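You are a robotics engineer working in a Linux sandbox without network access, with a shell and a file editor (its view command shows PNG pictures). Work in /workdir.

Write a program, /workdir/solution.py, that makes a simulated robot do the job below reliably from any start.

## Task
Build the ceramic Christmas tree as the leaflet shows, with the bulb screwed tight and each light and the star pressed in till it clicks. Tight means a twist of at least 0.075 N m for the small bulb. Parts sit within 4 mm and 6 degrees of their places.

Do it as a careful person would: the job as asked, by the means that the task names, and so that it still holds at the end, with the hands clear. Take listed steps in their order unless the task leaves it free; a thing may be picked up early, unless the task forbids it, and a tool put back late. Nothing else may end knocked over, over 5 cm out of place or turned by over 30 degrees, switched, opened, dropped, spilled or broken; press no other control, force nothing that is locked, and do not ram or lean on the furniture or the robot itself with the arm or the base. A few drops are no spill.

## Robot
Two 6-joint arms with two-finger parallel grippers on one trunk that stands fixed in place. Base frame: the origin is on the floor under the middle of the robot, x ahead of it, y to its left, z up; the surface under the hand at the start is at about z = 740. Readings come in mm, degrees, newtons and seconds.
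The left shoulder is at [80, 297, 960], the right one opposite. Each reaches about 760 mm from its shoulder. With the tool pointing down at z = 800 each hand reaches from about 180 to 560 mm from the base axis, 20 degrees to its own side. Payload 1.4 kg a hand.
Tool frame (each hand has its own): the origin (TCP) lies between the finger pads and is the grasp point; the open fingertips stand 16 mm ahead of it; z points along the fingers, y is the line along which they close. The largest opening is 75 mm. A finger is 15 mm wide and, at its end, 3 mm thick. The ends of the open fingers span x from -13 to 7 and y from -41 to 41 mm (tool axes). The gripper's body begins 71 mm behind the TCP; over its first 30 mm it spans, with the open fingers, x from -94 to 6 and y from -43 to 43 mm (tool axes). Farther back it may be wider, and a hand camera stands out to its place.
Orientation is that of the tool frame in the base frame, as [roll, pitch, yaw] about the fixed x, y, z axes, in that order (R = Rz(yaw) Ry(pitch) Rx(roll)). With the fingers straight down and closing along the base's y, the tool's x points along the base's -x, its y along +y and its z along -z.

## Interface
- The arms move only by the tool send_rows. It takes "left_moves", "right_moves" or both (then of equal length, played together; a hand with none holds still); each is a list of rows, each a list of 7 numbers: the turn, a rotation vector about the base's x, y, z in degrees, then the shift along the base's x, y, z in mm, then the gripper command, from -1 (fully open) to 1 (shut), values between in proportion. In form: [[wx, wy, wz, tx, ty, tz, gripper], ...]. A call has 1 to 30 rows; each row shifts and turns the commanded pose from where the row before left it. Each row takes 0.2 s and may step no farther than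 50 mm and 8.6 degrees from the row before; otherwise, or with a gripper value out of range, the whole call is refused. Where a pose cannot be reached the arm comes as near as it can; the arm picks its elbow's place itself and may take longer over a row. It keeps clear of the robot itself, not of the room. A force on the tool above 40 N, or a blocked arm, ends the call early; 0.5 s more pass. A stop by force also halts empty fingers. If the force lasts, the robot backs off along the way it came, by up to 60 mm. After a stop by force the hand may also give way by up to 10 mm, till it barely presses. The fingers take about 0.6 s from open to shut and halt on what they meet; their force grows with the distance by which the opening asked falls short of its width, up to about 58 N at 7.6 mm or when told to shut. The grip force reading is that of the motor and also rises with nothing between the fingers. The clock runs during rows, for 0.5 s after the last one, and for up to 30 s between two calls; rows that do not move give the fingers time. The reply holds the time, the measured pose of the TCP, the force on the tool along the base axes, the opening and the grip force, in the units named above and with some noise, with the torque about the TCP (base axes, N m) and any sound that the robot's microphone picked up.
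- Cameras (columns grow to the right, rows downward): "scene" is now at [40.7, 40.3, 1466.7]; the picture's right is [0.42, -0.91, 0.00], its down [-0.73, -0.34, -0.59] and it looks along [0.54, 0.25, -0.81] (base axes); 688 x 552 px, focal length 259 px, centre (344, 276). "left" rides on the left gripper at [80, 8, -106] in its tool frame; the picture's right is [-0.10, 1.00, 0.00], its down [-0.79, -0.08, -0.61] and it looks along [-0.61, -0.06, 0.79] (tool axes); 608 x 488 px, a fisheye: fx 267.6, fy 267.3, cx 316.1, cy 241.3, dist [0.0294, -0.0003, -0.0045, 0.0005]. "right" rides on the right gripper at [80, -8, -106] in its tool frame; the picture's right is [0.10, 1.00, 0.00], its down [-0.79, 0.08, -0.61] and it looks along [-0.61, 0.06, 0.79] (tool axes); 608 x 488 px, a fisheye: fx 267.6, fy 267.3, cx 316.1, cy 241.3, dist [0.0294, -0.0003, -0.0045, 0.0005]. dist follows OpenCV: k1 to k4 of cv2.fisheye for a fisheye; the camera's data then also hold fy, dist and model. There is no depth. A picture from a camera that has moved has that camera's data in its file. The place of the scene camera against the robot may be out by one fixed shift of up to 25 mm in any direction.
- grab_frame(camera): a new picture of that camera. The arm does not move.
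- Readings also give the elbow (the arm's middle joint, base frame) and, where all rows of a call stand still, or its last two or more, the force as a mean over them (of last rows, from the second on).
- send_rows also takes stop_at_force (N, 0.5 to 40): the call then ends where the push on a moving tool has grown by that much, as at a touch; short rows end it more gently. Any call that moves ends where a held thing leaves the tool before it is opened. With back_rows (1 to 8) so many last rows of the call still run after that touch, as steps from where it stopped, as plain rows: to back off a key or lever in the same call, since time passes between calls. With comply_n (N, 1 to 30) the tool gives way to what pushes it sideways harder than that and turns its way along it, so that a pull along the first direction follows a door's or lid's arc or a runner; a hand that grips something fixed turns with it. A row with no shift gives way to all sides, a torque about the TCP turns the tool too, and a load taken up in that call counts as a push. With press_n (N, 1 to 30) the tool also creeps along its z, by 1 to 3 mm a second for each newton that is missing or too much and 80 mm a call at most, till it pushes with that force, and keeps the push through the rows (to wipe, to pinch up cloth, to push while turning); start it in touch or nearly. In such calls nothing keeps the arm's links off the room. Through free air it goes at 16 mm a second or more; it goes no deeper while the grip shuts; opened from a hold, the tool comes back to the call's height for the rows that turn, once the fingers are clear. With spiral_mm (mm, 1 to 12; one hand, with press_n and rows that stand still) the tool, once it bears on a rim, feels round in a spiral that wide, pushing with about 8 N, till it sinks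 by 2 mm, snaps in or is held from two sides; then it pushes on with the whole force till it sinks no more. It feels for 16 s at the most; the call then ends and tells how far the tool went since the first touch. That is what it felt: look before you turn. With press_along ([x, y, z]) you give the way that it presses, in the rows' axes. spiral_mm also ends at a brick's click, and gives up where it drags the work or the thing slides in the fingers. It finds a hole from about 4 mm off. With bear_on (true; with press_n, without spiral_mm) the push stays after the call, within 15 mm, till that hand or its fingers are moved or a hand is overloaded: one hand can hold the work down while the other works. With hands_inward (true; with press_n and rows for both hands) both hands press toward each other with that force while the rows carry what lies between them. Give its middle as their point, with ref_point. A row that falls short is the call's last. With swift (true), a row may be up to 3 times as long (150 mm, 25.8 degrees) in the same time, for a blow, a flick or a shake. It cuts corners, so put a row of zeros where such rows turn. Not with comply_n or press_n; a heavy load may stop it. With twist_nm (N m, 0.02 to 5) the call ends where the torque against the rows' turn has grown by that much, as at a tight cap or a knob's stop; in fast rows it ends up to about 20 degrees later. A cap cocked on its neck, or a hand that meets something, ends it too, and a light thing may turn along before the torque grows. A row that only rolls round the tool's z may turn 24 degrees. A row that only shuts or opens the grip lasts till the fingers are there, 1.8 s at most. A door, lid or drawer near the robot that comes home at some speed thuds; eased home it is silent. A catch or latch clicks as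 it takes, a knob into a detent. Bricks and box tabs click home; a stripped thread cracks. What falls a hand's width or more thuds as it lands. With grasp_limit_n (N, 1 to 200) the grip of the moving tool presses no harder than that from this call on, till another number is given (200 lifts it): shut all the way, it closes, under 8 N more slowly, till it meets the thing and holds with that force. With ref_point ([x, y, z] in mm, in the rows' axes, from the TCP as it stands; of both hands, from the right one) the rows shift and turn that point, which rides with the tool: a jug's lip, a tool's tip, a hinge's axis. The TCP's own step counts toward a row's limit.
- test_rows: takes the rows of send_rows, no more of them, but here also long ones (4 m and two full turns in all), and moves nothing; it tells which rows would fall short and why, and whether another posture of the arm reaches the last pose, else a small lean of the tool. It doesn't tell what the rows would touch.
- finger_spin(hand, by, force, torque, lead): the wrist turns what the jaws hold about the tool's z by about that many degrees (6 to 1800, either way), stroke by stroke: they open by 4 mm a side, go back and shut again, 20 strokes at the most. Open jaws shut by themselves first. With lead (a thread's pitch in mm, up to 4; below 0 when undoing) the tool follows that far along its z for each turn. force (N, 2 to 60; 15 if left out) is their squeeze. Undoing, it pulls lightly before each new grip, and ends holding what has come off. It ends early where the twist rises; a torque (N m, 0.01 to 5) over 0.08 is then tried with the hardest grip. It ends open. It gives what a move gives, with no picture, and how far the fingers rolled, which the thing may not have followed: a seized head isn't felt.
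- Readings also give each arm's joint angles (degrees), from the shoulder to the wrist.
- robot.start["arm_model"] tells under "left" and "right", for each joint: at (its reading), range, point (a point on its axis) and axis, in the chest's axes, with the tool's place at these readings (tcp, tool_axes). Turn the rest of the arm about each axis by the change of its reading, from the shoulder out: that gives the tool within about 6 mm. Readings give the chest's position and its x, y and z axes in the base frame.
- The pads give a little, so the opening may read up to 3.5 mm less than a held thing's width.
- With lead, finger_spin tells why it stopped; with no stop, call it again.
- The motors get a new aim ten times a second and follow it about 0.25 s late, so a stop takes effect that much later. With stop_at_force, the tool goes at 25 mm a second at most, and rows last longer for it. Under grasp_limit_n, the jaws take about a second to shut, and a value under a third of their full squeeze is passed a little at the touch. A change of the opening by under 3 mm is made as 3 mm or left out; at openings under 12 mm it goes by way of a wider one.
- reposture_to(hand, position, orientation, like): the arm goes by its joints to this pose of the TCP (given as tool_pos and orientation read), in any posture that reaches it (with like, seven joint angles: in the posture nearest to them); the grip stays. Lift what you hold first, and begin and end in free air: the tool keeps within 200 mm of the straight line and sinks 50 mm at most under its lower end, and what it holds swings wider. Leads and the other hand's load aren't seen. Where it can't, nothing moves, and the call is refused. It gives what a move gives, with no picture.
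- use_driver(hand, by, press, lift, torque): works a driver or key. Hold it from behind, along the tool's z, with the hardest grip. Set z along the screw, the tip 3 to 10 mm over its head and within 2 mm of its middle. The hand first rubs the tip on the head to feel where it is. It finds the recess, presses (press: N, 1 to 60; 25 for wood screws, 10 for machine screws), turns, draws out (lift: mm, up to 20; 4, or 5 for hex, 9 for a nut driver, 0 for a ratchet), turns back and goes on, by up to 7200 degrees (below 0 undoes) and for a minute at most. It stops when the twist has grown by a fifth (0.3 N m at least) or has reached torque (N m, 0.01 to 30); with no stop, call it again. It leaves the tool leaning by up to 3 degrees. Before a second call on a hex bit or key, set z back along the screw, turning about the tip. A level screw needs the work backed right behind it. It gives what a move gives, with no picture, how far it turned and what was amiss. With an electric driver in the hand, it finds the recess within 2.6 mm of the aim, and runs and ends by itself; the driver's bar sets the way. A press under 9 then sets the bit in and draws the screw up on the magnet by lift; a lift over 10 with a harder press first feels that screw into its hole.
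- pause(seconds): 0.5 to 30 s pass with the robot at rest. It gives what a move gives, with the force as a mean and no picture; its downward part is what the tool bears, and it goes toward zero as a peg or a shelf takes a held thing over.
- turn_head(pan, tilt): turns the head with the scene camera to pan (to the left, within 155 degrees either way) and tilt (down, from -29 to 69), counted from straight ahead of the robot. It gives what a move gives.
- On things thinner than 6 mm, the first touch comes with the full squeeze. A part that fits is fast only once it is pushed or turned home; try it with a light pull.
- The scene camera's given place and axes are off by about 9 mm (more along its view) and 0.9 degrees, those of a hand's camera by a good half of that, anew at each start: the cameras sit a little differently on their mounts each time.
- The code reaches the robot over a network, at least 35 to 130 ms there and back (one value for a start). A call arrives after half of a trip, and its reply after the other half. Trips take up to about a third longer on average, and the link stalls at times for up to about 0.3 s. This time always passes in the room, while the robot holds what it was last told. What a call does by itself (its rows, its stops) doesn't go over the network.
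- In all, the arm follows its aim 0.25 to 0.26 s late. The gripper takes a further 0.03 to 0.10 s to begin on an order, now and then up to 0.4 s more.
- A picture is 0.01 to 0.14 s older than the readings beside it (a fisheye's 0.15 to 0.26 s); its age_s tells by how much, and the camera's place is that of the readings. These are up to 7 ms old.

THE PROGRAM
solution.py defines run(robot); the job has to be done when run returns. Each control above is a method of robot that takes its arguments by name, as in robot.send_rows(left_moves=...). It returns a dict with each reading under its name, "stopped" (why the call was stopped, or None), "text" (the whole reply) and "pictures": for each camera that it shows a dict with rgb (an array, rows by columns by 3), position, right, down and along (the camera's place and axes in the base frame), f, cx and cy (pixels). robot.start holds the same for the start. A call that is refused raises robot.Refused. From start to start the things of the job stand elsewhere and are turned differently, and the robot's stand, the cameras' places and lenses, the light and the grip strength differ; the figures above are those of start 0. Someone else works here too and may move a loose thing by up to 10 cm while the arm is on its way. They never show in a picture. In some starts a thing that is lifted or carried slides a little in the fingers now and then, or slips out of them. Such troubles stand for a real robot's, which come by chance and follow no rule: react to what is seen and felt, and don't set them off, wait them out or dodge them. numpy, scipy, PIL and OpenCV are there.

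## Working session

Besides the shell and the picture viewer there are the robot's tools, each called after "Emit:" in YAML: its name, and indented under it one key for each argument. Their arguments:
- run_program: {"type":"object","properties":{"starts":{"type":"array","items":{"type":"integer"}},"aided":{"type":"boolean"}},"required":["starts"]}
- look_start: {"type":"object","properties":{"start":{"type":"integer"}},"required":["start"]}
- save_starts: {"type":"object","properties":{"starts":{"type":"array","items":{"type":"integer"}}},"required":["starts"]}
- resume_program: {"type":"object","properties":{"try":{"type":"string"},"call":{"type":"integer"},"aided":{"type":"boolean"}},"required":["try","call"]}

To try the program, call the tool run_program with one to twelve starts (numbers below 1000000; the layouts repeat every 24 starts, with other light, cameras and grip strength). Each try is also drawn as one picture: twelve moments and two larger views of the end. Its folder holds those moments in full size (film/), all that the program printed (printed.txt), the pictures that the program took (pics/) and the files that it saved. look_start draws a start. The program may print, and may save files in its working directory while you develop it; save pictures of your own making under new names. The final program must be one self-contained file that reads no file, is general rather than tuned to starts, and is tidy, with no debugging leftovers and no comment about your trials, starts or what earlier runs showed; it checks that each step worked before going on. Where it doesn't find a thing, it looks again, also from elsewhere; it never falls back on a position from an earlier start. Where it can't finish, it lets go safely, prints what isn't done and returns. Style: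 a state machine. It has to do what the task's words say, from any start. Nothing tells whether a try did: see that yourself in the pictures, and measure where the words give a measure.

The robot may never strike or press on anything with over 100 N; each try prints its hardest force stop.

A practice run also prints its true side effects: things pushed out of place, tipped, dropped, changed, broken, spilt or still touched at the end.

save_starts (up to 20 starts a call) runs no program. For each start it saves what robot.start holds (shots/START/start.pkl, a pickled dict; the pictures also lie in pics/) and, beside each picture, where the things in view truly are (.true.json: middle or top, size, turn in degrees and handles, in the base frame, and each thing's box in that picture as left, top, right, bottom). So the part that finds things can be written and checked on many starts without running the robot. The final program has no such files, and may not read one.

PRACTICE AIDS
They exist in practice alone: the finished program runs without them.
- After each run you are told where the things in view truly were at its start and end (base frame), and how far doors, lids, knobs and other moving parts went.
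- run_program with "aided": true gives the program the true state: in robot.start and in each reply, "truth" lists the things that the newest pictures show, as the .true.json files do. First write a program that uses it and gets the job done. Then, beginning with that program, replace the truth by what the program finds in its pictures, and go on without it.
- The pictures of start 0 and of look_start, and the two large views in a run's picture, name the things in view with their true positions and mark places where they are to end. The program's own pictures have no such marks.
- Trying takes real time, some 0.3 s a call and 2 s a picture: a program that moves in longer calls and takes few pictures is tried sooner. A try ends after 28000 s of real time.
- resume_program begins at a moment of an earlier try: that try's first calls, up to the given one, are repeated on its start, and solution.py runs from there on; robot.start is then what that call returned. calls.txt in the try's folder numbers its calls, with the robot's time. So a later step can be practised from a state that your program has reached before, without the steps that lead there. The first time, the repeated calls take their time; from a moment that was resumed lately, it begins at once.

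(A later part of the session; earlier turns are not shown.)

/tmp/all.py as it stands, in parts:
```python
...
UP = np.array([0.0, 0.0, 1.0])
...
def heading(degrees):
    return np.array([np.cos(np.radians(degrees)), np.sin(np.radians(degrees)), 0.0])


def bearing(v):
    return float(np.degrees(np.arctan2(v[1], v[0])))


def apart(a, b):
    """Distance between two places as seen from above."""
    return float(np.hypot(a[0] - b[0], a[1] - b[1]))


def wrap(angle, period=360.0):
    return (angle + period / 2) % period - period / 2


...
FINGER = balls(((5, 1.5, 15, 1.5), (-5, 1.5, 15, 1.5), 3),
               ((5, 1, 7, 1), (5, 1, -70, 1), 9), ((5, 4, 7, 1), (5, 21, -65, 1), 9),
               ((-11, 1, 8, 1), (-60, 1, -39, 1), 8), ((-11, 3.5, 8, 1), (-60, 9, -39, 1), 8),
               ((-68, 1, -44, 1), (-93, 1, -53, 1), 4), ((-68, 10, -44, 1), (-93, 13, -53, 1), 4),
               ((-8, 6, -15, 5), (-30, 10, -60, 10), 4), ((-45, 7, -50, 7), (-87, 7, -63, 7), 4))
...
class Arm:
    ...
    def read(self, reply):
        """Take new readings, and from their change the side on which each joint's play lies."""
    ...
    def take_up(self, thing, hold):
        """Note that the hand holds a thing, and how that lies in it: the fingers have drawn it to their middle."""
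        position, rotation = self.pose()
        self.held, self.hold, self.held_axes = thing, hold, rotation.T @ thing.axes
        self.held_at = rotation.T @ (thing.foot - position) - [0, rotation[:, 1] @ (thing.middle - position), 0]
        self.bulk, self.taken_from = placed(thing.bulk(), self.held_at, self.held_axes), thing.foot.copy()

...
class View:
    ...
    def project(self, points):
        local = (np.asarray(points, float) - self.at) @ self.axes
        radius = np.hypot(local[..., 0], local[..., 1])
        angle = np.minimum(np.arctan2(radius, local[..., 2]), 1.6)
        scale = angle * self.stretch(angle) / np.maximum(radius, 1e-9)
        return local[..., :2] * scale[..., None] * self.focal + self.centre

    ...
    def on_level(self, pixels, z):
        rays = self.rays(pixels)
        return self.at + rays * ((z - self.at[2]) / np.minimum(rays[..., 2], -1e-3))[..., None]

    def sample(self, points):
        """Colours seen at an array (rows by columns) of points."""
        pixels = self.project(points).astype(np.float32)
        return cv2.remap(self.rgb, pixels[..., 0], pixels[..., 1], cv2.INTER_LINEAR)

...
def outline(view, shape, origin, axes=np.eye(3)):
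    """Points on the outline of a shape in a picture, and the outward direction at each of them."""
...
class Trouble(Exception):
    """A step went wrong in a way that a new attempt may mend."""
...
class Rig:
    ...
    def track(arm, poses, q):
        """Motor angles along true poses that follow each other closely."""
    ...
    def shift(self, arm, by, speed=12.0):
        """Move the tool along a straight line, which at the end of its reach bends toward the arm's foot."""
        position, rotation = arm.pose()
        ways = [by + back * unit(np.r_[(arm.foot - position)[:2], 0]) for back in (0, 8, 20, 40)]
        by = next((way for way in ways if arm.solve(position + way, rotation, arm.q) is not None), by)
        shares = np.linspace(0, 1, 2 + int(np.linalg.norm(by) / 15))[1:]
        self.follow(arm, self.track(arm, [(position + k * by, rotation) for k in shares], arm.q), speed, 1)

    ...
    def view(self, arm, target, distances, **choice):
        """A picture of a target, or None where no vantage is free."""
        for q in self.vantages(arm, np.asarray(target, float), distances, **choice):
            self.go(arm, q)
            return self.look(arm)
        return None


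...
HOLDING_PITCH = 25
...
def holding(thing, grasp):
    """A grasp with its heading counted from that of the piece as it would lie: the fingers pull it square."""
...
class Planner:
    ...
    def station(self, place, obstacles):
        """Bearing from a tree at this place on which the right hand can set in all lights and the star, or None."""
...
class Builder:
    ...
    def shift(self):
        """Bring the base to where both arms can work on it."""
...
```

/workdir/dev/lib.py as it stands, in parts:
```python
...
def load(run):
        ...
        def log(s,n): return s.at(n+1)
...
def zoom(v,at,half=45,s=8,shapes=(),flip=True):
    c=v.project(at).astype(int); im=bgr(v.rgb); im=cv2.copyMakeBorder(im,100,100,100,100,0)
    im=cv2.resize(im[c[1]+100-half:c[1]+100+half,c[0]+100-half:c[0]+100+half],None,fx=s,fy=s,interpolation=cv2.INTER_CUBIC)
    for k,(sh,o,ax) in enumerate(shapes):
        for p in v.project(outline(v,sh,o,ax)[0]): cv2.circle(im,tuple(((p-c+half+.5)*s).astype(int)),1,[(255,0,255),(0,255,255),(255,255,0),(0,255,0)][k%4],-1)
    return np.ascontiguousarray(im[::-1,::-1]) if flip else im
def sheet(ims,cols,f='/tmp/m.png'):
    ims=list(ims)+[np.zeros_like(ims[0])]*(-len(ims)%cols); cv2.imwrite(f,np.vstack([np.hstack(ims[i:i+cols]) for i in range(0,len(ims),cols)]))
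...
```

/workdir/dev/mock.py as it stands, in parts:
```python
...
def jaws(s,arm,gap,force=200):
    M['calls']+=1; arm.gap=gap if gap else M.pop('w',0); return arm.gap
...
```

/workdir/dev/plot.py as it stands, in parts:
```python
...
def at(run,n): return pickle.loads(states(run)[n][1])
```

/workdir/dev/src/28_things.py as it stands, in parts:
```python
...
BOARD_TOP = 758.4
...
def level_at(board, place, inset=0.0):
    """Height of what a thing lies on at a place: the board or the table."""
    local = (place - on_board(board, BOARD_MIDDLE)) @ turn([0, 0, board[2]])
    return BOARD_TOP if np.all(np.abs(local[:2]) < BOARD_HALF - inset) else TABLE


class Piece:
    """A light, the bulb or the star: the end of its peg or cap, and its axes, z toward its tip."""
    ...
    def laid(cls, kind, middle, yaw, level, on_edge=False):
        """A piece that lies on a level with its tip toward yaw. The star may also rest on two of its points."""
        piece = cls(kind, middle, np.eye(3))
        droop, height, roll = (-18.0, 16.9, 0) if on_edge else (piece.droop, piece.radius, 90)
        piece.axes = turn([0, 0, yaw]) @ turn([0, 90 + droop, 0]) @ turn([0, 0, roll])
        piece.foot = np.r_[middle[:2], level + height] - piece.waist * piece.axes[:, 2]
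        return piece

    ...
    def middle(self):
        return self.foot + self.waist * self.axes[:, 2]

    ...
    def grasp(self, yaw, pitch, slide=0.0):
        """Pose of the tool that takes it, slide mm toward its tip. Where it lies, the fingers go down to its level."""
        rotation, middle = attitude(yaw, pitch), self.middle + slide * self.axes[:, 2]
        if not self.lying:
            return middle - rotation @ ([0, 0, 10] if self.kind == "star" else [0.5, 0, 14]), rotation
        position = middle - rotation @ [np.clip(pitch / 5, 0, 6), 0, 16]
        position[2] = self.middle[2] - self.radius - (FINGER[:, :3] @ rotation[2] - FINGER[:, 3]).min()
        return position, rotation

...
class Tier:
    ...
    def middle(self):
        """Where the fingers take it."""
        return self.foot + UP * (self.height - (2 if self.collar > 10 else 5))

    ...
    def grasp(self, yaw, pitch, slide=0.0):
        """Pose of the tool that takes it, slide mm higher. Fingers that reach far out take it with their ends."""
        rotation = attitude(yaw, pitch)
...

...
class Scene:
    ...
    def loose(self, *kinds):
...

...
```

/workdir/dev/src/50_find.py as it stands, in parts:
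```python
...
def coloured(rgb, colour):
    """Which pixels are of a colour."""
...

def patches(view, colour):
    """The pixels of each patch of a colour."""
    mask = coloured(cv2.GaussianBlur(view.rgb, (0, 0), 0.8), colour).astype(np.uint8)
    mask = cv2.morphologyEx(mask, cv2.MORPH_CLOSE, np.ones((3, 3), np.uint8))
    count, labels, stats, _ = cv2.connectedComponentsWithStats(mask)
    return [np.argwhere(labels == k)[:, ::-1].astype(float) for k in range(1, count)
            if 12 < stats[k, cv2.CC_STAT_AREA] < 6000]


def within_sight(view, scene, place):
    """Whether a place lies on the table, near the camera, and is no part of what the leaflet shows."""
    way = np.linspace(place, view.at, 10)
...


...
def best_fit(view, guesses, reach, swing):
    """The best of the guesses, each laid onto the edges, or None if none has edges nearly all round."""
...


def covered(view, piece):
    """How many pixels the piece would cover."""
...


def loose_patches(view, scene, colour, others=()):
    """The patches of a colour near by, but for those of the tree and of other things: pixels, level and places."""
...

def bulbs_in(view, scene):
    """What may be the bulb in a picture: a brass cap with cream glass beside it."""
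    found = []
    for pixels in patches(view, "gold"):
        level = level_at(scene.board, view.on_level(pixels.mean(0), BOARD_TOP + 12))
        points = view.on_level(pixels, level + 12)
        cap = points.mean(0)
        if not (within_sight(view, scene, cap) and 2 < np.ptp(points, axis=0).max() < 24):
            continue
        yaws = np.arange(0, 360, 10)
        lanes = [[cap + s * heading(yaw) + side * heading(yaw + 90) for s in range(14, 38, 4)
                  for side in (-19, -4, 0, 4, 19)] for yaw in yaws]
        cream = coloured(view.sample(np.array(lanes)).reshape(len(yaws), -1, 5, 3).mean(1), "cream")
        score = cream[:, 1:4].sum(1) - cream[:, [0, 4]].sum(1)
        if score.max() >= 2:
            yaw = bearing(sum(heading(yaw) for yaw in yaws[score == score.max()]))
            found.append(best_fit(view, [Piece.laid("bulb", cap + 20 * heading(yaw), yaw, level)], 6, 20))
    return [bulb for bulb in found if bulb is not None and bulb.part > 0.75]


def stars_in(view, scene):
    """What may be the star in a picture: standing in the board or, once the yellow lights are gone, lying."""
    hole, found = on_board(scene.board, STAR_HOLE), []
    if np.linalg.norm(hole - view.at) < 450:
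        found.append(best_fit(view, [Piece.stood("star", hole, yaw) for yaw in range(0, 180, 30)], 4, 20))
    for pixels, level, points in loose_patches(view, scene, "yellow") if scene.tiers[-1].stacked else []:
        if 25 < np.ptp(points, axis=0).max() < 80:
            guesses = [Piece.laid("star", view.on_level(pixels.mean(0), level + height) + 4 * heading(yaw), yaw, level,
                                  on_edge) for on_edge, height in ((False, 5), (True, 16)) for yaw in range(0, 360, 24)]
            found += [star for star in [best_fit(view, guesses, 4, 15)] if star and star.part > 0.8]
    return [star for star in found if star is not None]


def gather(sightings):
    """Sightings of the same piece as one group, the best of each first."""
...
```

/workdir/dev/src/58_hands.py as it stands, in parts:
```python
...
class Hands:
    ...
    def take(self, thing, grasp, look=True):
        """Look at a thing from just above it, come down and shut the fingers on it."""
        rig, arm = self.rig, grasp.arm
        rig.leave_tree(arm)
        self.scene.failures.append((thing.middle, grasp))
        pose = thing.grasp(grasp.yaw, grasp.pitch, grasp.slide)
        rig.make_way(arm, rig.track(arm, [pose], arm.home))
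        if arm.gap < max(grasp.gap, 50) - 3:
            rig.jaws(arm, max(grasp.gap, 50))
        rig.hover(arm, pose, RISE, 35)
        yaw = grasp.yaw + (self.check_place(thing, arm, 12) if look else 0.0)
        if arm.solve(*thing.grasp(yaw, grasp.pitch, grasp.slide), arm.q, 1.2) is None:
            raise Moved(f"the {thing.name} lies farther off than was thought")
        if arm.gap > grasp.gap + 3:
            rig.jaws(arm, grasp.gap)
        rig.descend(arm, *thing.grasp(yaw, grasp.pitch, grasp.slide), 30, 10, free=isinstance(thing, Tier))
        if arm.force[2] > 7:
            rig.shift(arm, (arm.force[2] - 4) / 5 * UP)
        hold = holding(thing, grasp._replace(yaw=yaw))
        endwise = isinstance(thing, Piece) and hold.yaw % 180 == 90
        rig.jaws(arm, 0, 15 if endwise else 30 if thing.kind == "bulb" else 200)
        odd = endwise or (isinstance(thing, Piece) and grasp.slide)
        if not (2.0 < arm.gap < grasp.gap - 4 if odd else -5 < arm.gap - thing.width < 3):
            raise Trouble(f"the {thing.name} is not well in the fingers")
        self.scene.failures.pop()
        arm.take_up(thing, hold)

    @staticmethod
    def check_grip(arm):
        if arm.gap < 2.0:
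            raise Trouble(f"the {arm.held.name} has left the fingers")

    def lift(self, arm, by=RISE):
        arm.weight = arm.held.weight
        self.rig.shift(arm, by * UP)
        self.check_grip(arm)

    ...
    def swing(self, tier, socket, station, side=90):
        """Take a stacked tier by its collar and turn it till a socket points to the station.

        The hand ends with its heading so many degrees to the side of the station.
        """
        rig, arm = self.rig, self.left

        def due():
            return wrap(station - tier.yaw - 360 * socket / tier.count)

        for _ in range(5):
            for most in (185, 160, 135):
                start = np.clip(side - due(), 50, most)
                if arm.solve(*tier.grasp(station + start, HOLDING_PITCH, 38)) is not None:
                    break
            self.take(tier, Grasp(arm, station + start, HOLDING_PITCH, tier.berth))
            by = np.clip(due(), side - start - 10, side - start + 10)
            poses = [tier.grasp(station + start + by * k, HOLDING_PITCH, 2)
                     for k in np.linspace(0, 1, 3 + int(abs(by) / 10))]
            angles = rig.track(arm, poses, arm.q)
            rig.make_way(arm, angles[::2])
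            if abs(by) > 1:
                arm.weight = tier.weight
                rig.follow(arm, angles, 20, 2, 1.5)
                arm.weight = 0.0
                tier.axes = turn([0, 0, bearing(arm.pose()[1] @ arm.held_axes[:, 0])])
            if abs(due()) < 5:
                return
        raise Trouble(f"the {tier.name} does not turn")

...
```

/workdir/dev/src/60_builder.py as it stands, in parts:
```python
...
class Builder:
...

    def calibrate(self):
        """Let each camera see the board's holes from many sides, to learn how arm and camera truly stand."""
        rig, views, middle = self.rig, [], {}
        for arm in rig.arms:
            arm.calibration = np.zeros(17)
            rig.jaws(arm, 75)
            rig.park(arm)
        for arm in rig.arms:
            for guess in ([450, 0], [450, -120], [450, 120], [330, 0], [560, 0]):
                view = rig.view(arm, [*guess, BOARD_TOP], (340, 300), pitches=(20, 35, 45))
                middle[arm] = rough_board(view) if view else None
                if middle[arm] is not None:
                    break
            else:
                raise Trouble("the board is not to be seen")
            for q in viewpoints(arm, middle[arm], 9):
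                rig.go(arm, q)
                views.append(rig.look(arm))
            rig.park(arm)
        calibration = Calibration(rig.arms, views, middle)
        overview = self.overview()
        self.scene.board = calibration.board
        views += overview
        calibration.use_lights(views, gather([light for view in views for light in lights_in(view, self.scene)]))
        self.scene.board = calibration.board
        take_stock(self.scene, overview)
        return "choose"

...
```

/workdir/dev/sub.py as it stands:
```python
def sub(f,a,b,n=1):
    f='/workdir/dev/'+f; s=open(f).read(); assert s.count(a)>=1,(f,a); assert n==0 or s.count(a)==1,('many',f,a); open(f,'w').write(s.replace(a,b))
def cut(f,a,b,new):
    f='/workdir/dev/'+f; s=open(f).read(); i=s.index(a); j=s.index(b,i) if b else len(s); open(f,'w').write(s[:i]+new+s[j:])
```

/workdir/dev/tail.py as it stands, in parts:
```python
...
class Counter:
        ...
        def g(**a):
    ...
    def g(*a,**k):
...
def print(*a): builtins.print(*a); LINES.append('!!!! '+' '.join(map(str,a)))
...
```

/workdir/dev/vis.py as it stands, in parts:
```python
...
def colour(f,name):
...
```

```bash
cd /workdir/dev; cat > t.py <<'EOF'
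from sub import *
cut('src/58_hands.py','''        if arm.force[2] > 7:''','''    @staticmethod
    def check_grip''','''        self.shut(thing, grasp._replace(yaw=yaw))
        self.scene.failures.pop()

    def shut(self, thing, grasp):
        """Shut the fingers on a thing, barely touching what it lies on. An awkward grasp is made low and gently."""
        rig, arm, lying = self.rig, grasp.arm, isinstance(thing, Piece) and thing.lying
        skew = abs(wrap(grasp.yaw - thing.yaw, 180)) * lying
        awkward, endwise = lying and (grasp.pitch >= 45 or grasp.slide or skew > 10), skew > 60
        for _ in range(3 if awkward else 0):
            if arm.force[2] < 2.5:
                rig.shift(arm, -1.3 * UP)
        if arm.force[2] > 5.5:
            rig.shift(arm, (arm.force[2] - 3) / 5 * UP)
        gap = rig.jaws(arm, 0, 15 if awkward else 30 if thing.kind == "bulb" else 200)
        if not (2 if endwise or grasp.slide else thing.width - 5) < gap < (thing.length if endwise else thing.width) + 3:
            raise Trouble(f"the {thing.name} is not well in the fingers")
        arm.take_up(thing, holding(thing, grasp))

''')
sub('src/28_things.py','''        position[2] = self.middle[2] - self.radius - (FINGER[:, :3] @ rotation[2] - FINGER[:, 3]).min()
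        return position, rotation''','''        position[2] = self.middle[2] - self.radius - (FINGER[:, :3] @ rotation[2] - FINGER[:, 3]).min()
        return position + 0.8 * (pitch < -20 and middle[2] > BOARD_TOP) * UP, rotation''')
sub('src/58_hands.py','''            poses = [tier.grasp(station + start + by * k, HOLDING_PITCH, 2)
                     for k in np.linspace(0, 1, 3 + int(abs(by) / 10))]
''','''            poses = [tier.grasp(station + start + by * k, HOLDING_PITCH, 2)
                     for k in np.linspace(0, 1, 3 + int(abs(by) / 10))]
''')
EOF
python3 t.py; grep -n "def swing" -A32 src/58_hands.py | head -5; cat takes.py | head -30; ls
```

```text
172:    def swing(self, tier, socket, station, side=90):
173-        """Take a stacked tier by its collar and turn it till a socket points to the station.
174-
175-        The hand ends with its heading so many degrees to the side of the station.
176-        """
import re,glob,sys,numpy as np,collections
rows=[]
for f in sorted(sum([glob.glob(f'/workdir/runs/{b}_start*/log.txt') for b in sys.argv[1:]],[])):
    L=open(f).read().split('\n')
    for i,l in enumerate(L):
        m=re.match(r'\s*(\d+)  take (\w+(?: light)?) \[(.*?)\] (\w+) (-?\d+) (-?\d+) ([\d.]+)',l)
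        if not m or m[2] in('large','middle','small','base'): continue
        d=None;g=None;yaw=None;res='ok'
        for k in L[i+1:i+9]:
            if ' take ' in k: break
            if 'again' in k and yaw is None: yaw=float(re.search(r'yaw (-?[\d.]+)',k)[1])
            if 'descend' in k and d is None and g is None: d=[float(x) for x in re.findall(r'-?\d+\.?\d*',k.split('err')[1])]
            if re.search(r'jaws . 0 ->',k) and g is None: g=float(k.split('->')[1].split()[0])
            if k.startswith('!!!!'): res=k[5:70]; break
        if g is not None and d: rows.append((f.split('/')[3][4:],int(m[1]),m[2],[round(float(x)) for x in m[3].split()],m[4],round((int(m[5])-yaw+90)%180-90) if yaw is not None else None,int(m[6]),float(m[7]),d[2],d[5],g,res))
print(len(rows))
for r in rows:
    if r[-1]!='ok' or (r[3][2]<768 and (abs(r[5])>20 or r[6]>=45)) : print(*r)
for k in('light','bulb','star'): print(k,np.percentile([r[10] for r in rows if k in r[2] and r[-1]=='ok'],[0,1,5,50,95,99,100]))
ly=[r for r in rows if 'light' in r[2] and r[3][2]<768]
print('Fz',np.percentile([r[9] for r in ly],[1,5,25,50,75,95,99]),'errz',np.percentile([r[8] for r in ly],[1,5,25,50,75,95,99]))
aims.py
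build.sh
cal015.pkl
cal6.py
calib1.py
calib2.py
calib3.py
calib4.py
calib5.py
cam.py
d.sh
dead.py
drawlib.py
dry.py
e.py
ex
exlib.py
far.py
guides.py
ins.py
kin.py
lib.py
looks.py
looks2.py
mock.py
mont.py
plot.py
resume.py
scenes.pkl
scenes.py
slips.py
src
src_046
src_047
sub.py
t.py
t1.py
t2.py
t_ba.py
t_ba0.py
t_cal.py
t_clear.py
t_find.py
t_p.py
t_p2.py
tail.py
takes.py
tilts.py
truecam.py
vis.py
x.sh
xhead.py
xlib.py
```

```bash
cd /workdir/dev; cat > t.py <<'EOF'
from sub import *
sub('src/58_hands.py','''        The hand ends with its heading so many degrees to the side of the station.
        """
        rig, arm = self.rig, self.left
''','''        The hand ends with its heading so many degrees to the side of the station. A turned tier creeps toward the
        hand within its play; the middle one is shoved the other way, so that these offsets do not add up.
        """
        rig, arm, shove = self.rig, self.left, 4 * (tier is self.scene.tiers[1]) * heading(station + side)
''')
sub('src/58_hands.py','''            poses = [tier.grasp(station + start + by * k, HOLDING_PITCH, 2)
                     for k in np.linspace(0, 1, 3 + int(abs(by) / 10))]
            angles = rig.track(arm, poses, arm.q)
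''','''            shares = np.linspace(0, 1, 3 + int(abs(by) / 10))
            poses = [tier.grasp(station + start + by * k, HOLDING_PITCH, 2) for k in shares]
            angles = rig.track(arm, [(at + k * shove, facing) for k, (at, facing) in zip(shares, poses)], arm.q)
''')
sub('src/50_find.py','''def patches(view, colour):
    """The pixels of each patch of a colour."""''','''def patches(view, colour, least=12):
    """The pixels of each patch of a colour."""''')
sub('src/50_find.py','if 12 < stats[k','if least < stats[k')
sub('src/50_find.py','''patches(view, "gold"):''','''patches(view, "gold", 4):''')
EOF
python3 t.py; cat > t.py <<'EOF'
from plot import *
import time
b,V,S=load('047_start201')
for n in (57,116,129):
    v=V.at(n); sc=at('047_start201',max(k for k in S if k!='end' and k<=max(n,80))).scene; t0=time.time()
    print(n,[(p.middle.round(),round(p.yaw),round(p.part,2)) for p in bulbs_in(v,sc)],[ (t['name'],t['centre']) for t in v.e['truth'] if 'bulb' in t['name']],round(time.time()-t0,2))
# false positives over overview pictures
for run in ['047_start%d'%k for k in range(200,212)]:
    b,V,S=load(run); k1=sorted(k for k in S if k!='end')[1]; sc=at(run,k1).scene
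    idx=[i for i,e in enumerate(V.entries) if e['n']<=k1+1][-10:]; t0=time.time()
    F=[p for i in idx for p in bulbs_in(V[i],sc)]
    print(run,[(g[0].middle[:2].round(),len(g)) for g in gather(F)],'known',sc.loose('bulb')[0].middle[:2].round() if sc.loose('bulb') else None,round(time.time()-t0,1))
EOF
python3 t.py
```

```text
57 [] [('small bulb', [665.0, -305.0, 751.0])] 0.04
116 [] [('small bulb', [665.0, -305.0, 751.0])] 0.08
129 [] [('small bulb', [665.0, -305.0, 751.0])] 0.06
047_start200 [(array([ 317., -136.]), 3)] known [ 317. -136.] 0.7
047_start201 [] known None 1.0
047_start202 [(array([286.,  81.]), 3)] known [286.  81.] 1.0
047_start203 [(array([ 533., -191.]), 3), (array([466., -47.]), 1)] known [ 533. -191.] 0.8
047_start204 [(array([ 401., -208.]), 2)] known [ 401. -208.] 0.7
047_start205 [(array([515., 139.]), 3)] known [515. 139.] 0.9
047_start206 [(array([ 302., -161.]), 2)] known [ 302. -161.] 1.2
047_start207 [(array([ 345., -213.]), 1), (array([594., -78.]), 1)] known [ 345. -213.] 1.5
047_start208 [(array([ 251., -102.]), 2)] known [ 251. -102.] 1.0
047_start209 [(array([279., -54.]), 3)] known [279. -54.] 1.0
047_start210 [(array([ 269., -145.]), 2), (array([469., -41.]), 1)] known [ 269. -145.] 1.3
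047_start211 [(array([309., -81.]), 3)] known [309. -81.] 0.8
```

```bash
cd /workdir/dev; cat > t.py <<'EOF'
from plot import *
ims=[]
b,V,S=load('047_start201'); P=np.array([665,-305,751.])
for e in V.entries:
    if e['n']<260:
        v=V.at(e['n']); d=np.linalg.norm(v.at-P); px=v.project(P)
        if d<520 and 0<px[0]<608 and 0<px[1]<488:
            g=[len(p) for p in patches(v,'gold',0) if np.linalg.norm(p.mean(0)-px)<30]
            print(e['n'],round(d),px.round(),g); ims.append(zoom(v,P,25,6))
ims=ims[:10]
for run,P in (('047_start203',[466,-47,769]),('047_start207',[594,-78,769]),('047_start210',[469,-41,769]),('047_start207',[345,-213,751])):
    b,V,S=load(run); k1=sorted(k for k in S if k!='end')[1]; sc=at(run,k1).scene
    for i in [i for i,e in enumerate(V.entries) if e['n']<=k1+1][-10:]:
        v=V[i]
        for p in bulbs_in(v,sc):
            if apart(p.middle,P)<20: print(run,v.n,round(p.part,2),round(p.score,2),[len(q) for q in patches(v,'gold',0) if np.linalg.norm(q.mean(0)-v.project(p.foot))<12]); ims.append(zoom(v,p.middle,25,6,[(p.shape,p.foot,p.axes)]))
sheet(ims,5)
EOF
python3 t.py
```

```text
9 429 [489. 120.] [26]
11 464 [406. 220.] [2]
13 469 [464. 115.] [11]
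15 457 [373. 238.] [1]
17 491 [247. 209.] []
21 512 [391. 193.] []
23 517 [303. 200.] []
25 491 [248. 209.] []
29 506 [ 84. 133.] []
31 304 [49. 99.] []
34 401 [375. 300.] []
36 306 [ 47. 131.] [22]
38 454 [164. 156.] []
42 414 [132. 112.] []
44 496 [225. 185.] []
46 519 [294. 195.] []
55 387 [64. 83.] [1]
57 353 [262. 147.] []
114 425 [18. 74.] []
116 385 [205. 158.] []
163 498 [318. 270.] []
165 506 [ 97. 184.] []
167 349 [114.  86.] [7]
169 325 [324. 129.] [15]
185 165 [334. 170.] [31]
200 356 [395. 474.] []
047_start203 51 0.84 2.84 [15, 22]
047_start207 50 0.85 4.71 [21]
047_start210 52 0.86 2.61 [28]
047_start207 50 1.0 5.07 [87]
```

View /tmp/m.png

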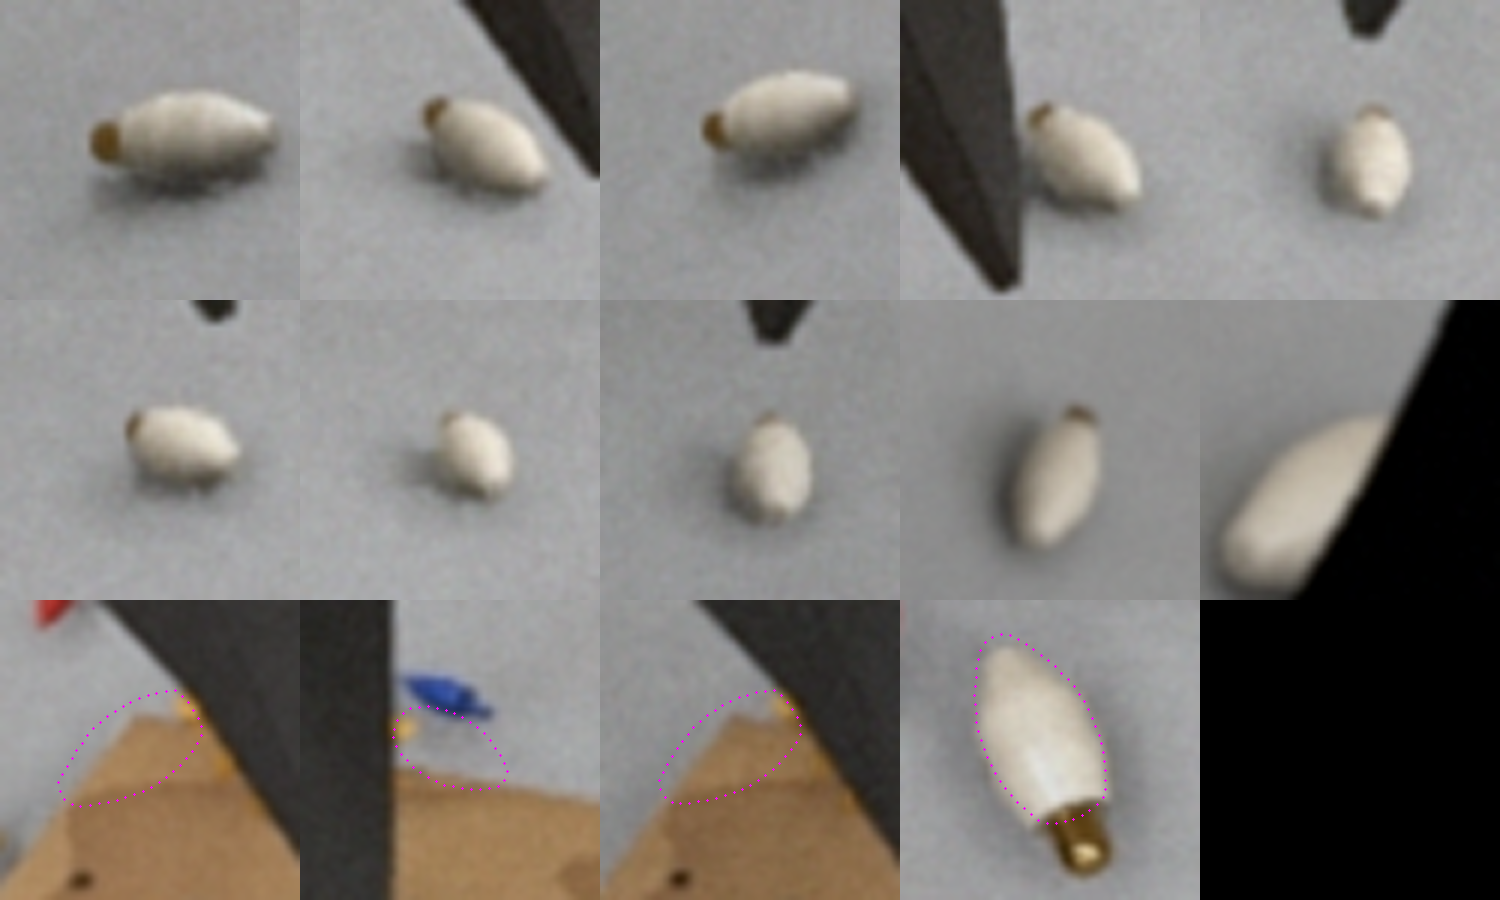

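```bash
cd /workdir/dev; cat > t.py <<'EOF'
from sub import *
sub('src/50_find.py','''def patches(view, colour, least=12):''','''def patches(view, colour):''')
sub('src/50_find.py','if least < stats[k','if 12 < stats[k')
cut('src/50_find.py','def bulbs_in(','def stars_in(','''def glassy(view, bulb):
    """Whether what lies inside a fitted outline has the colour of the bulb's glass."""
    inside = bulb.middle + 0.5 * (outline(view, bulb.shape, bulb.foot, bulb.axes)[0] - bulb.middle)
    return coloured(view.sample(inside[None]), "cream").mean() > 0.6


def bulbs_in(view, scene):
    """What may be the bulb in a picture: cream glass beside a brass cap or, where that is hidden, by itself."""
    found = []
    for pixels in patches(view, "gold"):
        level = level_at(scene.board, view.on_level(pixels.mean(0), BOARD_TOP + 12))
        points = view.on_level(pixels, level + 12)
        cap = points.mean(0)
        if not (within_sight(view, scene, cap) and 2 < np.ptp(points, axis=0).max() < 24):
            continue
        yaws = np.arange(0, 360, 10)
        lanes = [[cap + s * heading(yaw) + side * heading(yaw + 90) for s in range(14, 38, 4)
                  for side in (-19, -4, 0, 4, 19)] for yaw in yaws]
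        cream = coloured(view.sample(np.array(lanes)).reshape(len(yaws), -1, 5, 3).mean(1), "cream")
        score = cream[:, 1:4].sum(1) - cream[:, [0, 4]].sum(1)
        if score.max() >= 2:
            yaw = bearing(sum(heading(yaw) for yaw in yaws[score == score.max()]))
            found.append(best_fit(view, [Piece.laid("bulb", cap + 20 * heading(yaw), yaw, level)], 6, 20))
    found = [bulb for bulb in found if bulb is not None and bulb.part > 0.75 and glassy(view, bulb)]
    for pixels, level, _ in [] if found else loose_patches(view, scene, "cream"):
        middle = view.on_level(pixels.mean(0), level + 11)
        guesses = [Piece.laid("bulb", middle - 3 * heading(yaw), yaw, level) for yaw in range(0, 360, 30)]
        bulb = 0.6 < len(pixels) / covered(view, guesses[0]) < 1.7 and best_fit(view, guesses, 5, 15)
        if bulb and bulb.part > 0.9 and glassy(view, bulb):
            bulb.quality /= 4
            found.append(bulb)
    return found


''')
EOF
python3 t.py; cat > t.py <<'EOF'
from plot import *
import time
for run in sys.argv[1:]:
    run=os.path.basename(run)
    b,V,S=load(run); K=sorted(k for k in S if k!='end'); out=[]
    for k0,k1 in zip(K,K[1:]):
        if S[k0][0] not in('calibrate','survey'): continue
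        sc=at(run,k1).scene; idx=[i for i,e in enumerate(V.entries) if k0<e['n']<=k1+1][-10:]; t0=time.time()
        F=[p for i in idx for p in bulbs_in(V[i],sc)]
        T=[t for i in idx for t in V.entries[i]['truth'] if 'bulb' in t['name']]; T=T[-1] if T else None
        def d(p): return '%s%d/%.2f/%.1f'%('c' if p.quality>p.part**4/np.linalg.norm(p.middle-p.view.at)/2 else 'g',wrap(p.yaw-T['yaw']) if T and apart(p.middle,T['centre'])<25 else 999,p.part,p.score)
        out.append(str([(('T' if T and apart(g[0].middle,T['centre'])<25 else str(g[0].middle[:2].round())),' '.join(d(p) for p in g)) for g in gather(F)]))
    print(run[-3:],' ; '.join(out).replace("'",''),round(time.time()-t0,1),flush=True)
EOF
(python3 t.py /workdir/runs/047_start* > /tmp/a.txt &  python3 t.py /workdir/runs/046_start* > /tmp/b.txt; wait); cat /tmp/a.txt /tmp/b.txt | cut -c1-420
```

```text
200 [(T, c64/1.00/5.3 c65/1.00/5.4 c72/1.00/5.0), ([734. 600.], g999/1.00/3.9)] ; [(T, c65/1.00/5.9), ([702. 545.], g999/1.00/5.6 g999/1.00/5.5), ([739. 598.], g999/1.00/4.1)] ; [([736. 600.], g999/1.00/3.8), ([504. 241.], g999/1.00/5.1), ([701. 551.], g999/1.00/5.6)] ; [([740. 601.], g999/1.00/4.4)] ; [] ; [([446. 165.], g999/0.94/3.7), ([545.  79.], g999/0.98/5.0), ([472. 299.], g999/1.00/6.0), ([517. -47.], g999/0
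201 [([679. 572.], g999/1.00/4.2), (T, g-66/1.00/5.0 g95/1.00/5.6), ([647. 513.], g999/0.92/4.4)] ; [([650. 511.], g999/1.00/4.7), ([685. 569.], g999/1.00/4.3), (T, g112/1.00/4.8), ([523. 226.], g999/1.00/4.7), ([498.  65.], g999/1.00/4.2)] ; [(T, c-67/1.00/5.4 g-66/1.00/4.9 g-65/1.00/4.9), ([702. 490.], g999/1.00/3.8), ([675. 571.], g999/1.00/4.2), ([645. 520.], g999/1.00/5.2)] ; [([226.   1.], c999/0.83/3.0), ([416
202 [(T, c64/1.00/6.0 c65/1.00/5.0 c60/1.00/5.7), ([390. 501.], g999/1.00/5.4), ([737. 664.], g999/0.97/3.2)] ; [([546. 167.], c999/1.00/4.0), ([681. 642.], g999/1.00/5.0), ([663. 707.], g999/1.00/5.1), ([374. 248.], g999/1.00/4.8), ([469. 143.], g999/1.00/4.7), ([529. 227.], g999/0.97/4.2)] 2.4
203 [(T, c-68/1.00/6.2 g-66/1.00/5.7)] 2.2
204 [(T, c66/1.00/5.5 c70/1.00/5.3), ([592. 696.], g999/1.00/4.8)] 2.5
205 [(T, c66/1.00/5.4 c66/1.00/5.1 c64/1.00/5.8 g-114/1.00/5.6 g69/1.00/5.7 g-114/1.00/5.7)] 2.2
206 [(T, c65/1.00/5.3 c74/1.00/4.9), ([680. 661.], g999/1.00/5.4), ([693. 743.], g999/0.97/3.1), ([644. 706.], g999/1.00/6.1)] ; [(T, g145/0.92/4.2 g999/1.00/5.5), ([503. 104.], g999/1.00/5.5), ([480. -42.], g999/1.00/5.2), ([532. -31.], g999/1.00/5.1)] 3.3
207 [(T, c-63/1.00/5.1), ([618. 666.], g999/1.00/4.3 g999/1.00/5.2), ([659. 611.], g999/0.96/3.5 g999/1.00/4.4 g999/1.00/5.6), ([710. 663.], g999/0.92/3.2)] ; [(T, c-62/1.00/5.0), ([630. 665.], g999/1.00/5.2), ([669. 608.], g999/1.00/4.2 g999/1.00/4.6 g999/1.00/5.3), ([566. 456.], g999/1.00/4.4), ([667. 345.], g999/0.95/2.7), ([599. 294.], g999/1.00/5.5), ([714. 658.], g999/0.97/3.6)] ; [([658. 614.], g999/1.00/4.2 g
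208 [(T, c64/1.00/5.7 c67/1.00/5.0)] 2.2
209 [(T, c-65/1.00/5.2 c-69/1.00/4.7 c-66/1.00/5.5), ([647. 685.], g999/1.00/5.4)] ; [(T, c-65/1.00/5.4 c-62/1.00/5.0 g-69/1.00/5.6)] 2.4
210 [(T, c65/1.00/5.3 c64/1.00/5.3), ([639. 654.], g999/1.00/6.1), ([665. 597.], g999/0.90/3.8)] ; [([542. 156.], c999/1.00/4.3), ([431. 244.], g999/0.98/5.3), ([566. 206.], g999/0.97/4.9)] 2.7
211 [(T, c66/1.00/5.8 c66/1.00/5.6 c67/1.00/5.8), ([578. 256.], g999/1.00/5.0), ([657. 580.], g999/1.00/6.0)] ; [([501.  -7.], c999/0.80/4.4), ([655. 580.], g999/1.00/5.6 g999/1.00/6.3), ([596. 139.], g999/1.00/3.8 g999/1.00/3.6), ([504. 208.], g999/1.00/5.0), ([522.  60.], g999/0.97/4.4), ([498. 183.], g999/1.00/5.5)] ; [([515. 108.], c999/0.82/3.2 c999/0.78/3.4), ([469. 158.], g999/0.96/4.6), ([480.  42.], g999/0.9
168 [(T, c64/1.00/5.6 c65/1.00/5.5 c73/1.00/4.9)] ; [([554. 215.], c999/0.80/2.6), ([448. 165.], g999/1.00/4.7), ([485. 109.], g999/1.00/6.0), ([522. 214.], g999/1.00/5.1), ([398. 381.], g999/1.00/6.2)] 3.2
173 [(T, c-67/1.00/5.4)] ; [(T, c-64/1.00/5.8)] ; [([635. 519.], g999/1.00/5.2)] ; [([436. 112.], g999/0.94/3.3)] ; [([631. 580.], g999/1.00/5.7)] ; [([528. 146.], g999/1.00/4.9), ([630. 579.], g999/1.00/6.2)] 2.5
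175 [(T, c1/1.00/5.4 c2/1.00/5.2 g3/1.00/5.2)] ; [] ; [([477. -24.], c999/1.00/5.6), ([484. 157.], g999/1.00/4.7 g-30/0.91/4.4), ([458.   4.], g999/0.96/5.4)] 2.2
177 [(T, c-66/1.00/5.9)] ; [([500. 217.], c999/0.94/4.4), ([579. 218.], g999/1.00/6.6)] ; [([538. 193.], g999/0.97/5.7), ([591.   2.], g999/1.00/6.1)] ; [([442. 183.], g999/1.00/6.2), ([639.  -3.], g999/1.00/4.8), ([541. -72.], g999/0.97/6.3), ([414. 120.], g999/0.95/4.5)] ; [([ 508. -173.], c999/1.00/5.1), ([561. -33.], c999/0.93/4.6), ([612. 117.], c999/0.93/3.7), ([557. 157.], g999/1.00/5.9), ([547. 251.], g999/1.
178 [(T, c64/1.00/5.9 c66/1.00/5.2 g61/1.00/5.9), ([388. 501.], g999/1.00/5.4 g999/0.94/4.9), ([673. 640.], g999/1.00/4.4), ([654. 704.], g999/1.00/4.4), ([731. 661.], g999/1.00/3.4 g999/1.00/3.7)] ; [([678. 641.], g999/1.00/5.1 g999/1.00/4.7), ([660. 705.], g999/1.00/5.2), ([512. 256.], g999/1.00/4.3), ([365. 254.], g999/0.98/4.3), ([481. 240.], g999/1.00/4.2), ([478.  84.], g999/1.00/4.7), ([536. 170.], g999/1.00/4
179 [(T, c-68/1.00/5.8 g-67/1.00/5.6 g-70/1.00/5.2)] ; [] ; [([400.  56.], g999/1.00/6.0), ([438. 206.], g999/0.93/3.0), ([398. 190.], g999/1.00/5.6), ([508. 101.], g999/1.00/5.6), ([483. -36.], g999/1.00/5.4), ([445. 265.], g999/0.92/4.9)] ; [([483. 194.], g999/1.00/6.0), ([455.   2.], g999/1.00/4.9), ([445.  63.], g999/1.00/6.0)] ; [([467. 229.], g999/0.93/4.7), ([476. 108.], g999/0.93/3.9)] ; [([441.  97.], g999/1
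180 [(T, c67/1.00/5.6 c69/1.00/5.4)] ; [(T, c-71/1.00/8.2 c-68/1.00/6.8 c-72/1.00/7.8), ([540. 337.], g999/1.00/5.6)] ; [(T, c-83/1.00/8.0 c-84/1.00/7.8 c-69/1.00/6.2)] ; [([593. 144.], g999/1.00/5.3), ([505. 282.], g999/1.00/6.2), ([511. 243.], g999/0.91/3.9)] ; [([623. 225.], c999/0.79/3.4), ([522. 229.], g999/0.92/4.1)] ; [([485.  24.], c999/0.95/4.8), ([503. 284.], g999/1.00/6.4), ([568. 265.], g999/1.00/6.8), ([
184 [(T, c64/1.00/5.5 c64/1.00/5.0), ([505. 245.], g999/0.92/4.6)] ; [([487. 196.], g999/1.00/5.4), ([503. 319.], g999/1.00/6.7), ([437. 338.], g999/1.00/6.4)] 3.2
186 [(T, c65/1.00/6.1 c67/1.00/5.2)] ; [([562. 144.], c999/1.00/4.3), ([663. 598.], g999/0.97/3.9), ([496. 195.], g999/0.92/4.0)] 2.6
187 [(T, c66/1.00/5.6 c66/1.00/5.6 c67/1.00/5.3)] ; [] ; [] ; [([767. -55.], g999/1.00/4.1)] ; [] 2.3
189 [(T, c0/1.00/6.1 c2/1.00/5.7), ([585. 566.], g999/1.00/4.5), ([565. 266.], g999/1.00/5.2)] ; [([585. 565.], g999/1.00/5.0)] ; [([501. -41.], g999/1.00/5.3), ([478.  11.], g999/1.00/4.6), ([472. 131.], g999/0.96/3.9), ([478. 177.], g999/1.00/5.8), ([483.  50.], g999/1.00/5.4), ([580. 124.], g999/0.93/3.2), ([606. -38.], g999/0.92/3.6)] ; [([494.  13.], g999/1.00/4.9), ([442. 196.], g999/1.00/5.8), ([498.  75.], g9
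191 [(T, c-64/1.00/5.7), ([644. 537.], g999/0.96/4.5 g999/1.00/5.5 g999/1.00/4.7)] ; [(T, c-63/1.00/5.9), ([648. 532.], g999/1.00/5.3 g999/1.00/5.6), ([524. 171.], g999/0.97/5.5)] ; [([558. 155.], g999/1.00/6.6), ([586.  38.], g999/1.00/3.3), ([587. 124.], g999/1.00/6.0), ([643. 533.], g999/0.97/4.7)] ; [(T, c-107/0.90/3.7), ([483. 169.], c999/0.87/4.9), ([646. 537.], g999/1.00/4.8), ([570. 132.], g999/1.00/6.1)] ; [
```

```bash
cd /workdir/dev; cat > t.py <<'EOF'
from sub import *
cut('src/50_find.py','''    found = [bulb for bulb in found if bulb is not None and bulb.part > 0.75 and glassy''','def stars_in(','''    return [bulb for bulb in found if bulb is not None and bulb.part > 0.75 and glassy(view, bulb)]


''')
sub('src/50_find.py','cream glass beside a brass cap or, where that is hidden, by itself.','a brass cap with cream glass beside it.')
EOF
python3 t.py; grep -l "!!!!" /workdir/runs/047_start*/log.txt | while read f; do echo $f | cut -d/ -f4; grep '!!!!' $f | cut -c6-110 | uniq -c | head -14; done
```

```text
047_start200
      1 shift: the left arm was stopped: stopped in row 6 (left hand): the held thing left the tool; the commande
      1 light: the right arm was stopped: stopped in row 10 (right hand): the held thing left the tool; the comma
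      1 light: the red light does not click
      1 stack: the left arm was stopped: stopped in row 4 (left hand): the held thing left the tool; the commande
      1 present: the blue light is not well in the fingers
      5 present: no blue light lies so that it can be taken
047_start201
      1 tighten: the bulb does not stand in its socket
      1 set_bulb: no bulb lies so that it can be taken
      1 light: the right arm was stopped: stopped in row 6 (right hand): the held thing left the tool; the comman
      1 light: the yellow light does not find its way in
      1 light: the yellow light lies otherwise than was thought
      6 light: no loose yellow light is to be seen
047_start202
      2 set_bulb: the bulb lies otherwise than was thought
      1 light: the red light does not click
      1 The tree is built.
047_start203
      1 stack: the large tier lies otherwise than was thought
      1 The tree is built.
047_start204
      1 set_bulb: the bulb lies otherwise than was thought
      1 The tree is built.
047_start205
      1 star: the star lies otherwise than was thought
      1 The tree is built.
047_start206
      1 clear: the yellow light lies otherwise than was thought
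      1 present: the yellow light lies otherwise than was thought
      1 light: the yellow light lies otherwise than was thought
      1 star: the star is not where it was
      1 The tree is built.
047_start207
      1 clear: the blue light has left the fingers
      1 clear: the red light lies farther off than was thought
      1 clear: the blue light lies otherwise than was thought
      2 set_bulb: the bulb lies otherwise than was thought
      1 light: the red light does not find its way in
      6 present: no yellow light lies so that it can be taken
047_start208
      1 The tree is built.
047_start209
      1 clear: the red light is not well in the fingers
      1 The tree is built.
047_start210
      1 star: the star lies otherwise than was thought
      1 star: the star is not where it was
      1 The tree is built.
047_start211
      1 light: the red light is not well in the fingers
      1 star: the star is not where it was
      1 The tree is built.
```

```bash
cd /workdir/dev; cat > t.py <<'EOF'
from plot import *
ims=[]
for run,kind in (('047_start200','blue'),('047_start207','yellow'),('047_start209','red'),('047_start211','red')):
    b,V,S=load(run); log=open(f'/workdir/runs/{run}/log.txt').read().splitlines()
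    i=[k for k,l in enumerate(log) if l.startswith('!!!!') and ('not well' in l or 'lies so' in l)][0]
    print(run,[l[:130] for l in log[i-7:i+1] if 'TEXT' not in l and 'jaws r 50' not in l])
    print('  ',[(p.kind[0],p.middle.round(),round(p.yaw)) for p in b.scene.pieces if p.kind==kind])
    ag=[l for l in log[:i] if ' again ' in l and 'light' in l][-1]; n=int(ag.split()[0]); P=np.array(ag.split('[')[1].split(']')[0].split(),float)
    if '207' in run:
        P=b.scene.loose(kind)[0].middle; vs=sorted([V[k] for k in range(len(V)-10,len(V))],key=lambda v:np.linalg.norm(v.at-P))[:2]
    else: vs=[V.at(n+1)]+sorted([V[k] for k in range(len(V)-10,len(V))],key=lambda v:np.linalg.norm(v.at-P))[:1]
    for v in vs: ims.append(zoom(v,P,45,4)); print('   view',v.n)
sheet(ims,4)
EOF
python3 t.py
```

```text
047_start200 ['1134 == choose t 2056.5 real 4935', '1134 == present t 2056.5 real 4935', '1134  take blue light [645.4 256.3 745.9] left -53 50 27.7', '1136   again blue light True [641.3 258.6 745.9] d [-4.1  2.3  0. ] yaw -81.9 1.0 []', '1137   jaws l 27.7 -> 28.1 (0 N) F [ 0.4  0.5 -0.1]', '1138   descend l at [636.1 265.2 755. ] err [0.3 0.1 1.7] F [-0.3 -0.1  0. ]', '1139   jaws l 0 -> 0.0 (42 N) F [1.4 0.1 0.5]', '!!!! present: the blue light is not well in the fingers']
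   [('b', array([683., 256., 746.]), 105)]
   view 1137
   view 1288
047_start207 [' 932   drive r [  1.    2.  -13.6] 16 at [435.1 114.7 832.8] F [-0.2 -0.4 18.4] [([450.0, 114.0, 866.0], -179.0, 0, [846.0, 886.0]', ' 933   drive r [  1.    2.  -13.6] 0 at [440.9 119.5 842.4] F [-4.2 -3.9  6.3] [([450.0, 114.0, 866.0], -179.0, 1, [846.0, 886.0])', ' 934   jaws r 26 -> 25.6 (0 N) F [-0.7 -0.2  1. ]', ' 936   drive l [0. 0. 0.] 0 at [482.7 166.8 895.6] F [-2.9  0.8  1.6] [([494.0, 170.0, 866.0], 85.0, 0, [833.0, 899.0])]', ' 937   jaws l 69 -> 69.2 (0 N) F [-0.4  0.1 -0.4]', ' 938 == choose t 1815.2 real 3657', ' 938 == present t 1815.2 real 3657', '!!!! present: no yellow light lies so that it can be taken']
   [('y', array([638.,  22., 746.]), 62)]
   view 1074
   view 1076
047_start209 [' 100   jaws l 28.7 -> 28.4 (0 N) F [0.1 0.8 0.2]', ' 101  take red light [345.7  98.8 745.9] left 73 10 13.0', ' 102   jaws l 50 -> 50.4 (0 N) F [-0.3  0.7 -0.5]', ' 104   again red light True [346.5  99.  745.9] d [0.8 0.2 0. ] yaw 73.3 -0.1 [([353.0, 98.0, 746.0], 73.0, 90, [740.0, 752.0])]', ' 105   jaws l 13 -> 13.4 (0 N) F [ 0.8 -0.9 -1. ]', ' 106   descend l at [342.2  84.8 757.1] err [-1.6  0.1 -0.4] F [-0.7  0.5  1.2]', ' 107   jaws l 0 -> 10.6 (56 N) F [ 0.4 -0.4 -0.5]', '!!!! clear: the red light is not well in the fingers']
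   []
   view 105
   view 1046
047_start211 [' 250 == light t None real 824', ' 250  take red light [597.3 -59.9 745.9] right -98 -35 28.7', ' 253   again red light True [597.3 -57.9 745.9] d [0.  2.1 0. ] yaw -97.8 0.4 [([588.0, -62.0, 746.0], -98.0, 90, [740.0, 752.0])]', ' 254   jaws r 28.7 -> 28.4 (0 N) F [ 1.8 -0.2  0. ]', ' 255   descend r at [596.1 -67.  756.7] err [ 0.3 -2.1  9.6] F [-2.  -3.7 16.5]', ' 257   jaws r 0 -> 0.0 (39 N) F [0.1 0.  0.2]', '!!!! light: the red light is not well in the fingers']
   []
   view 254
   view 1015
```

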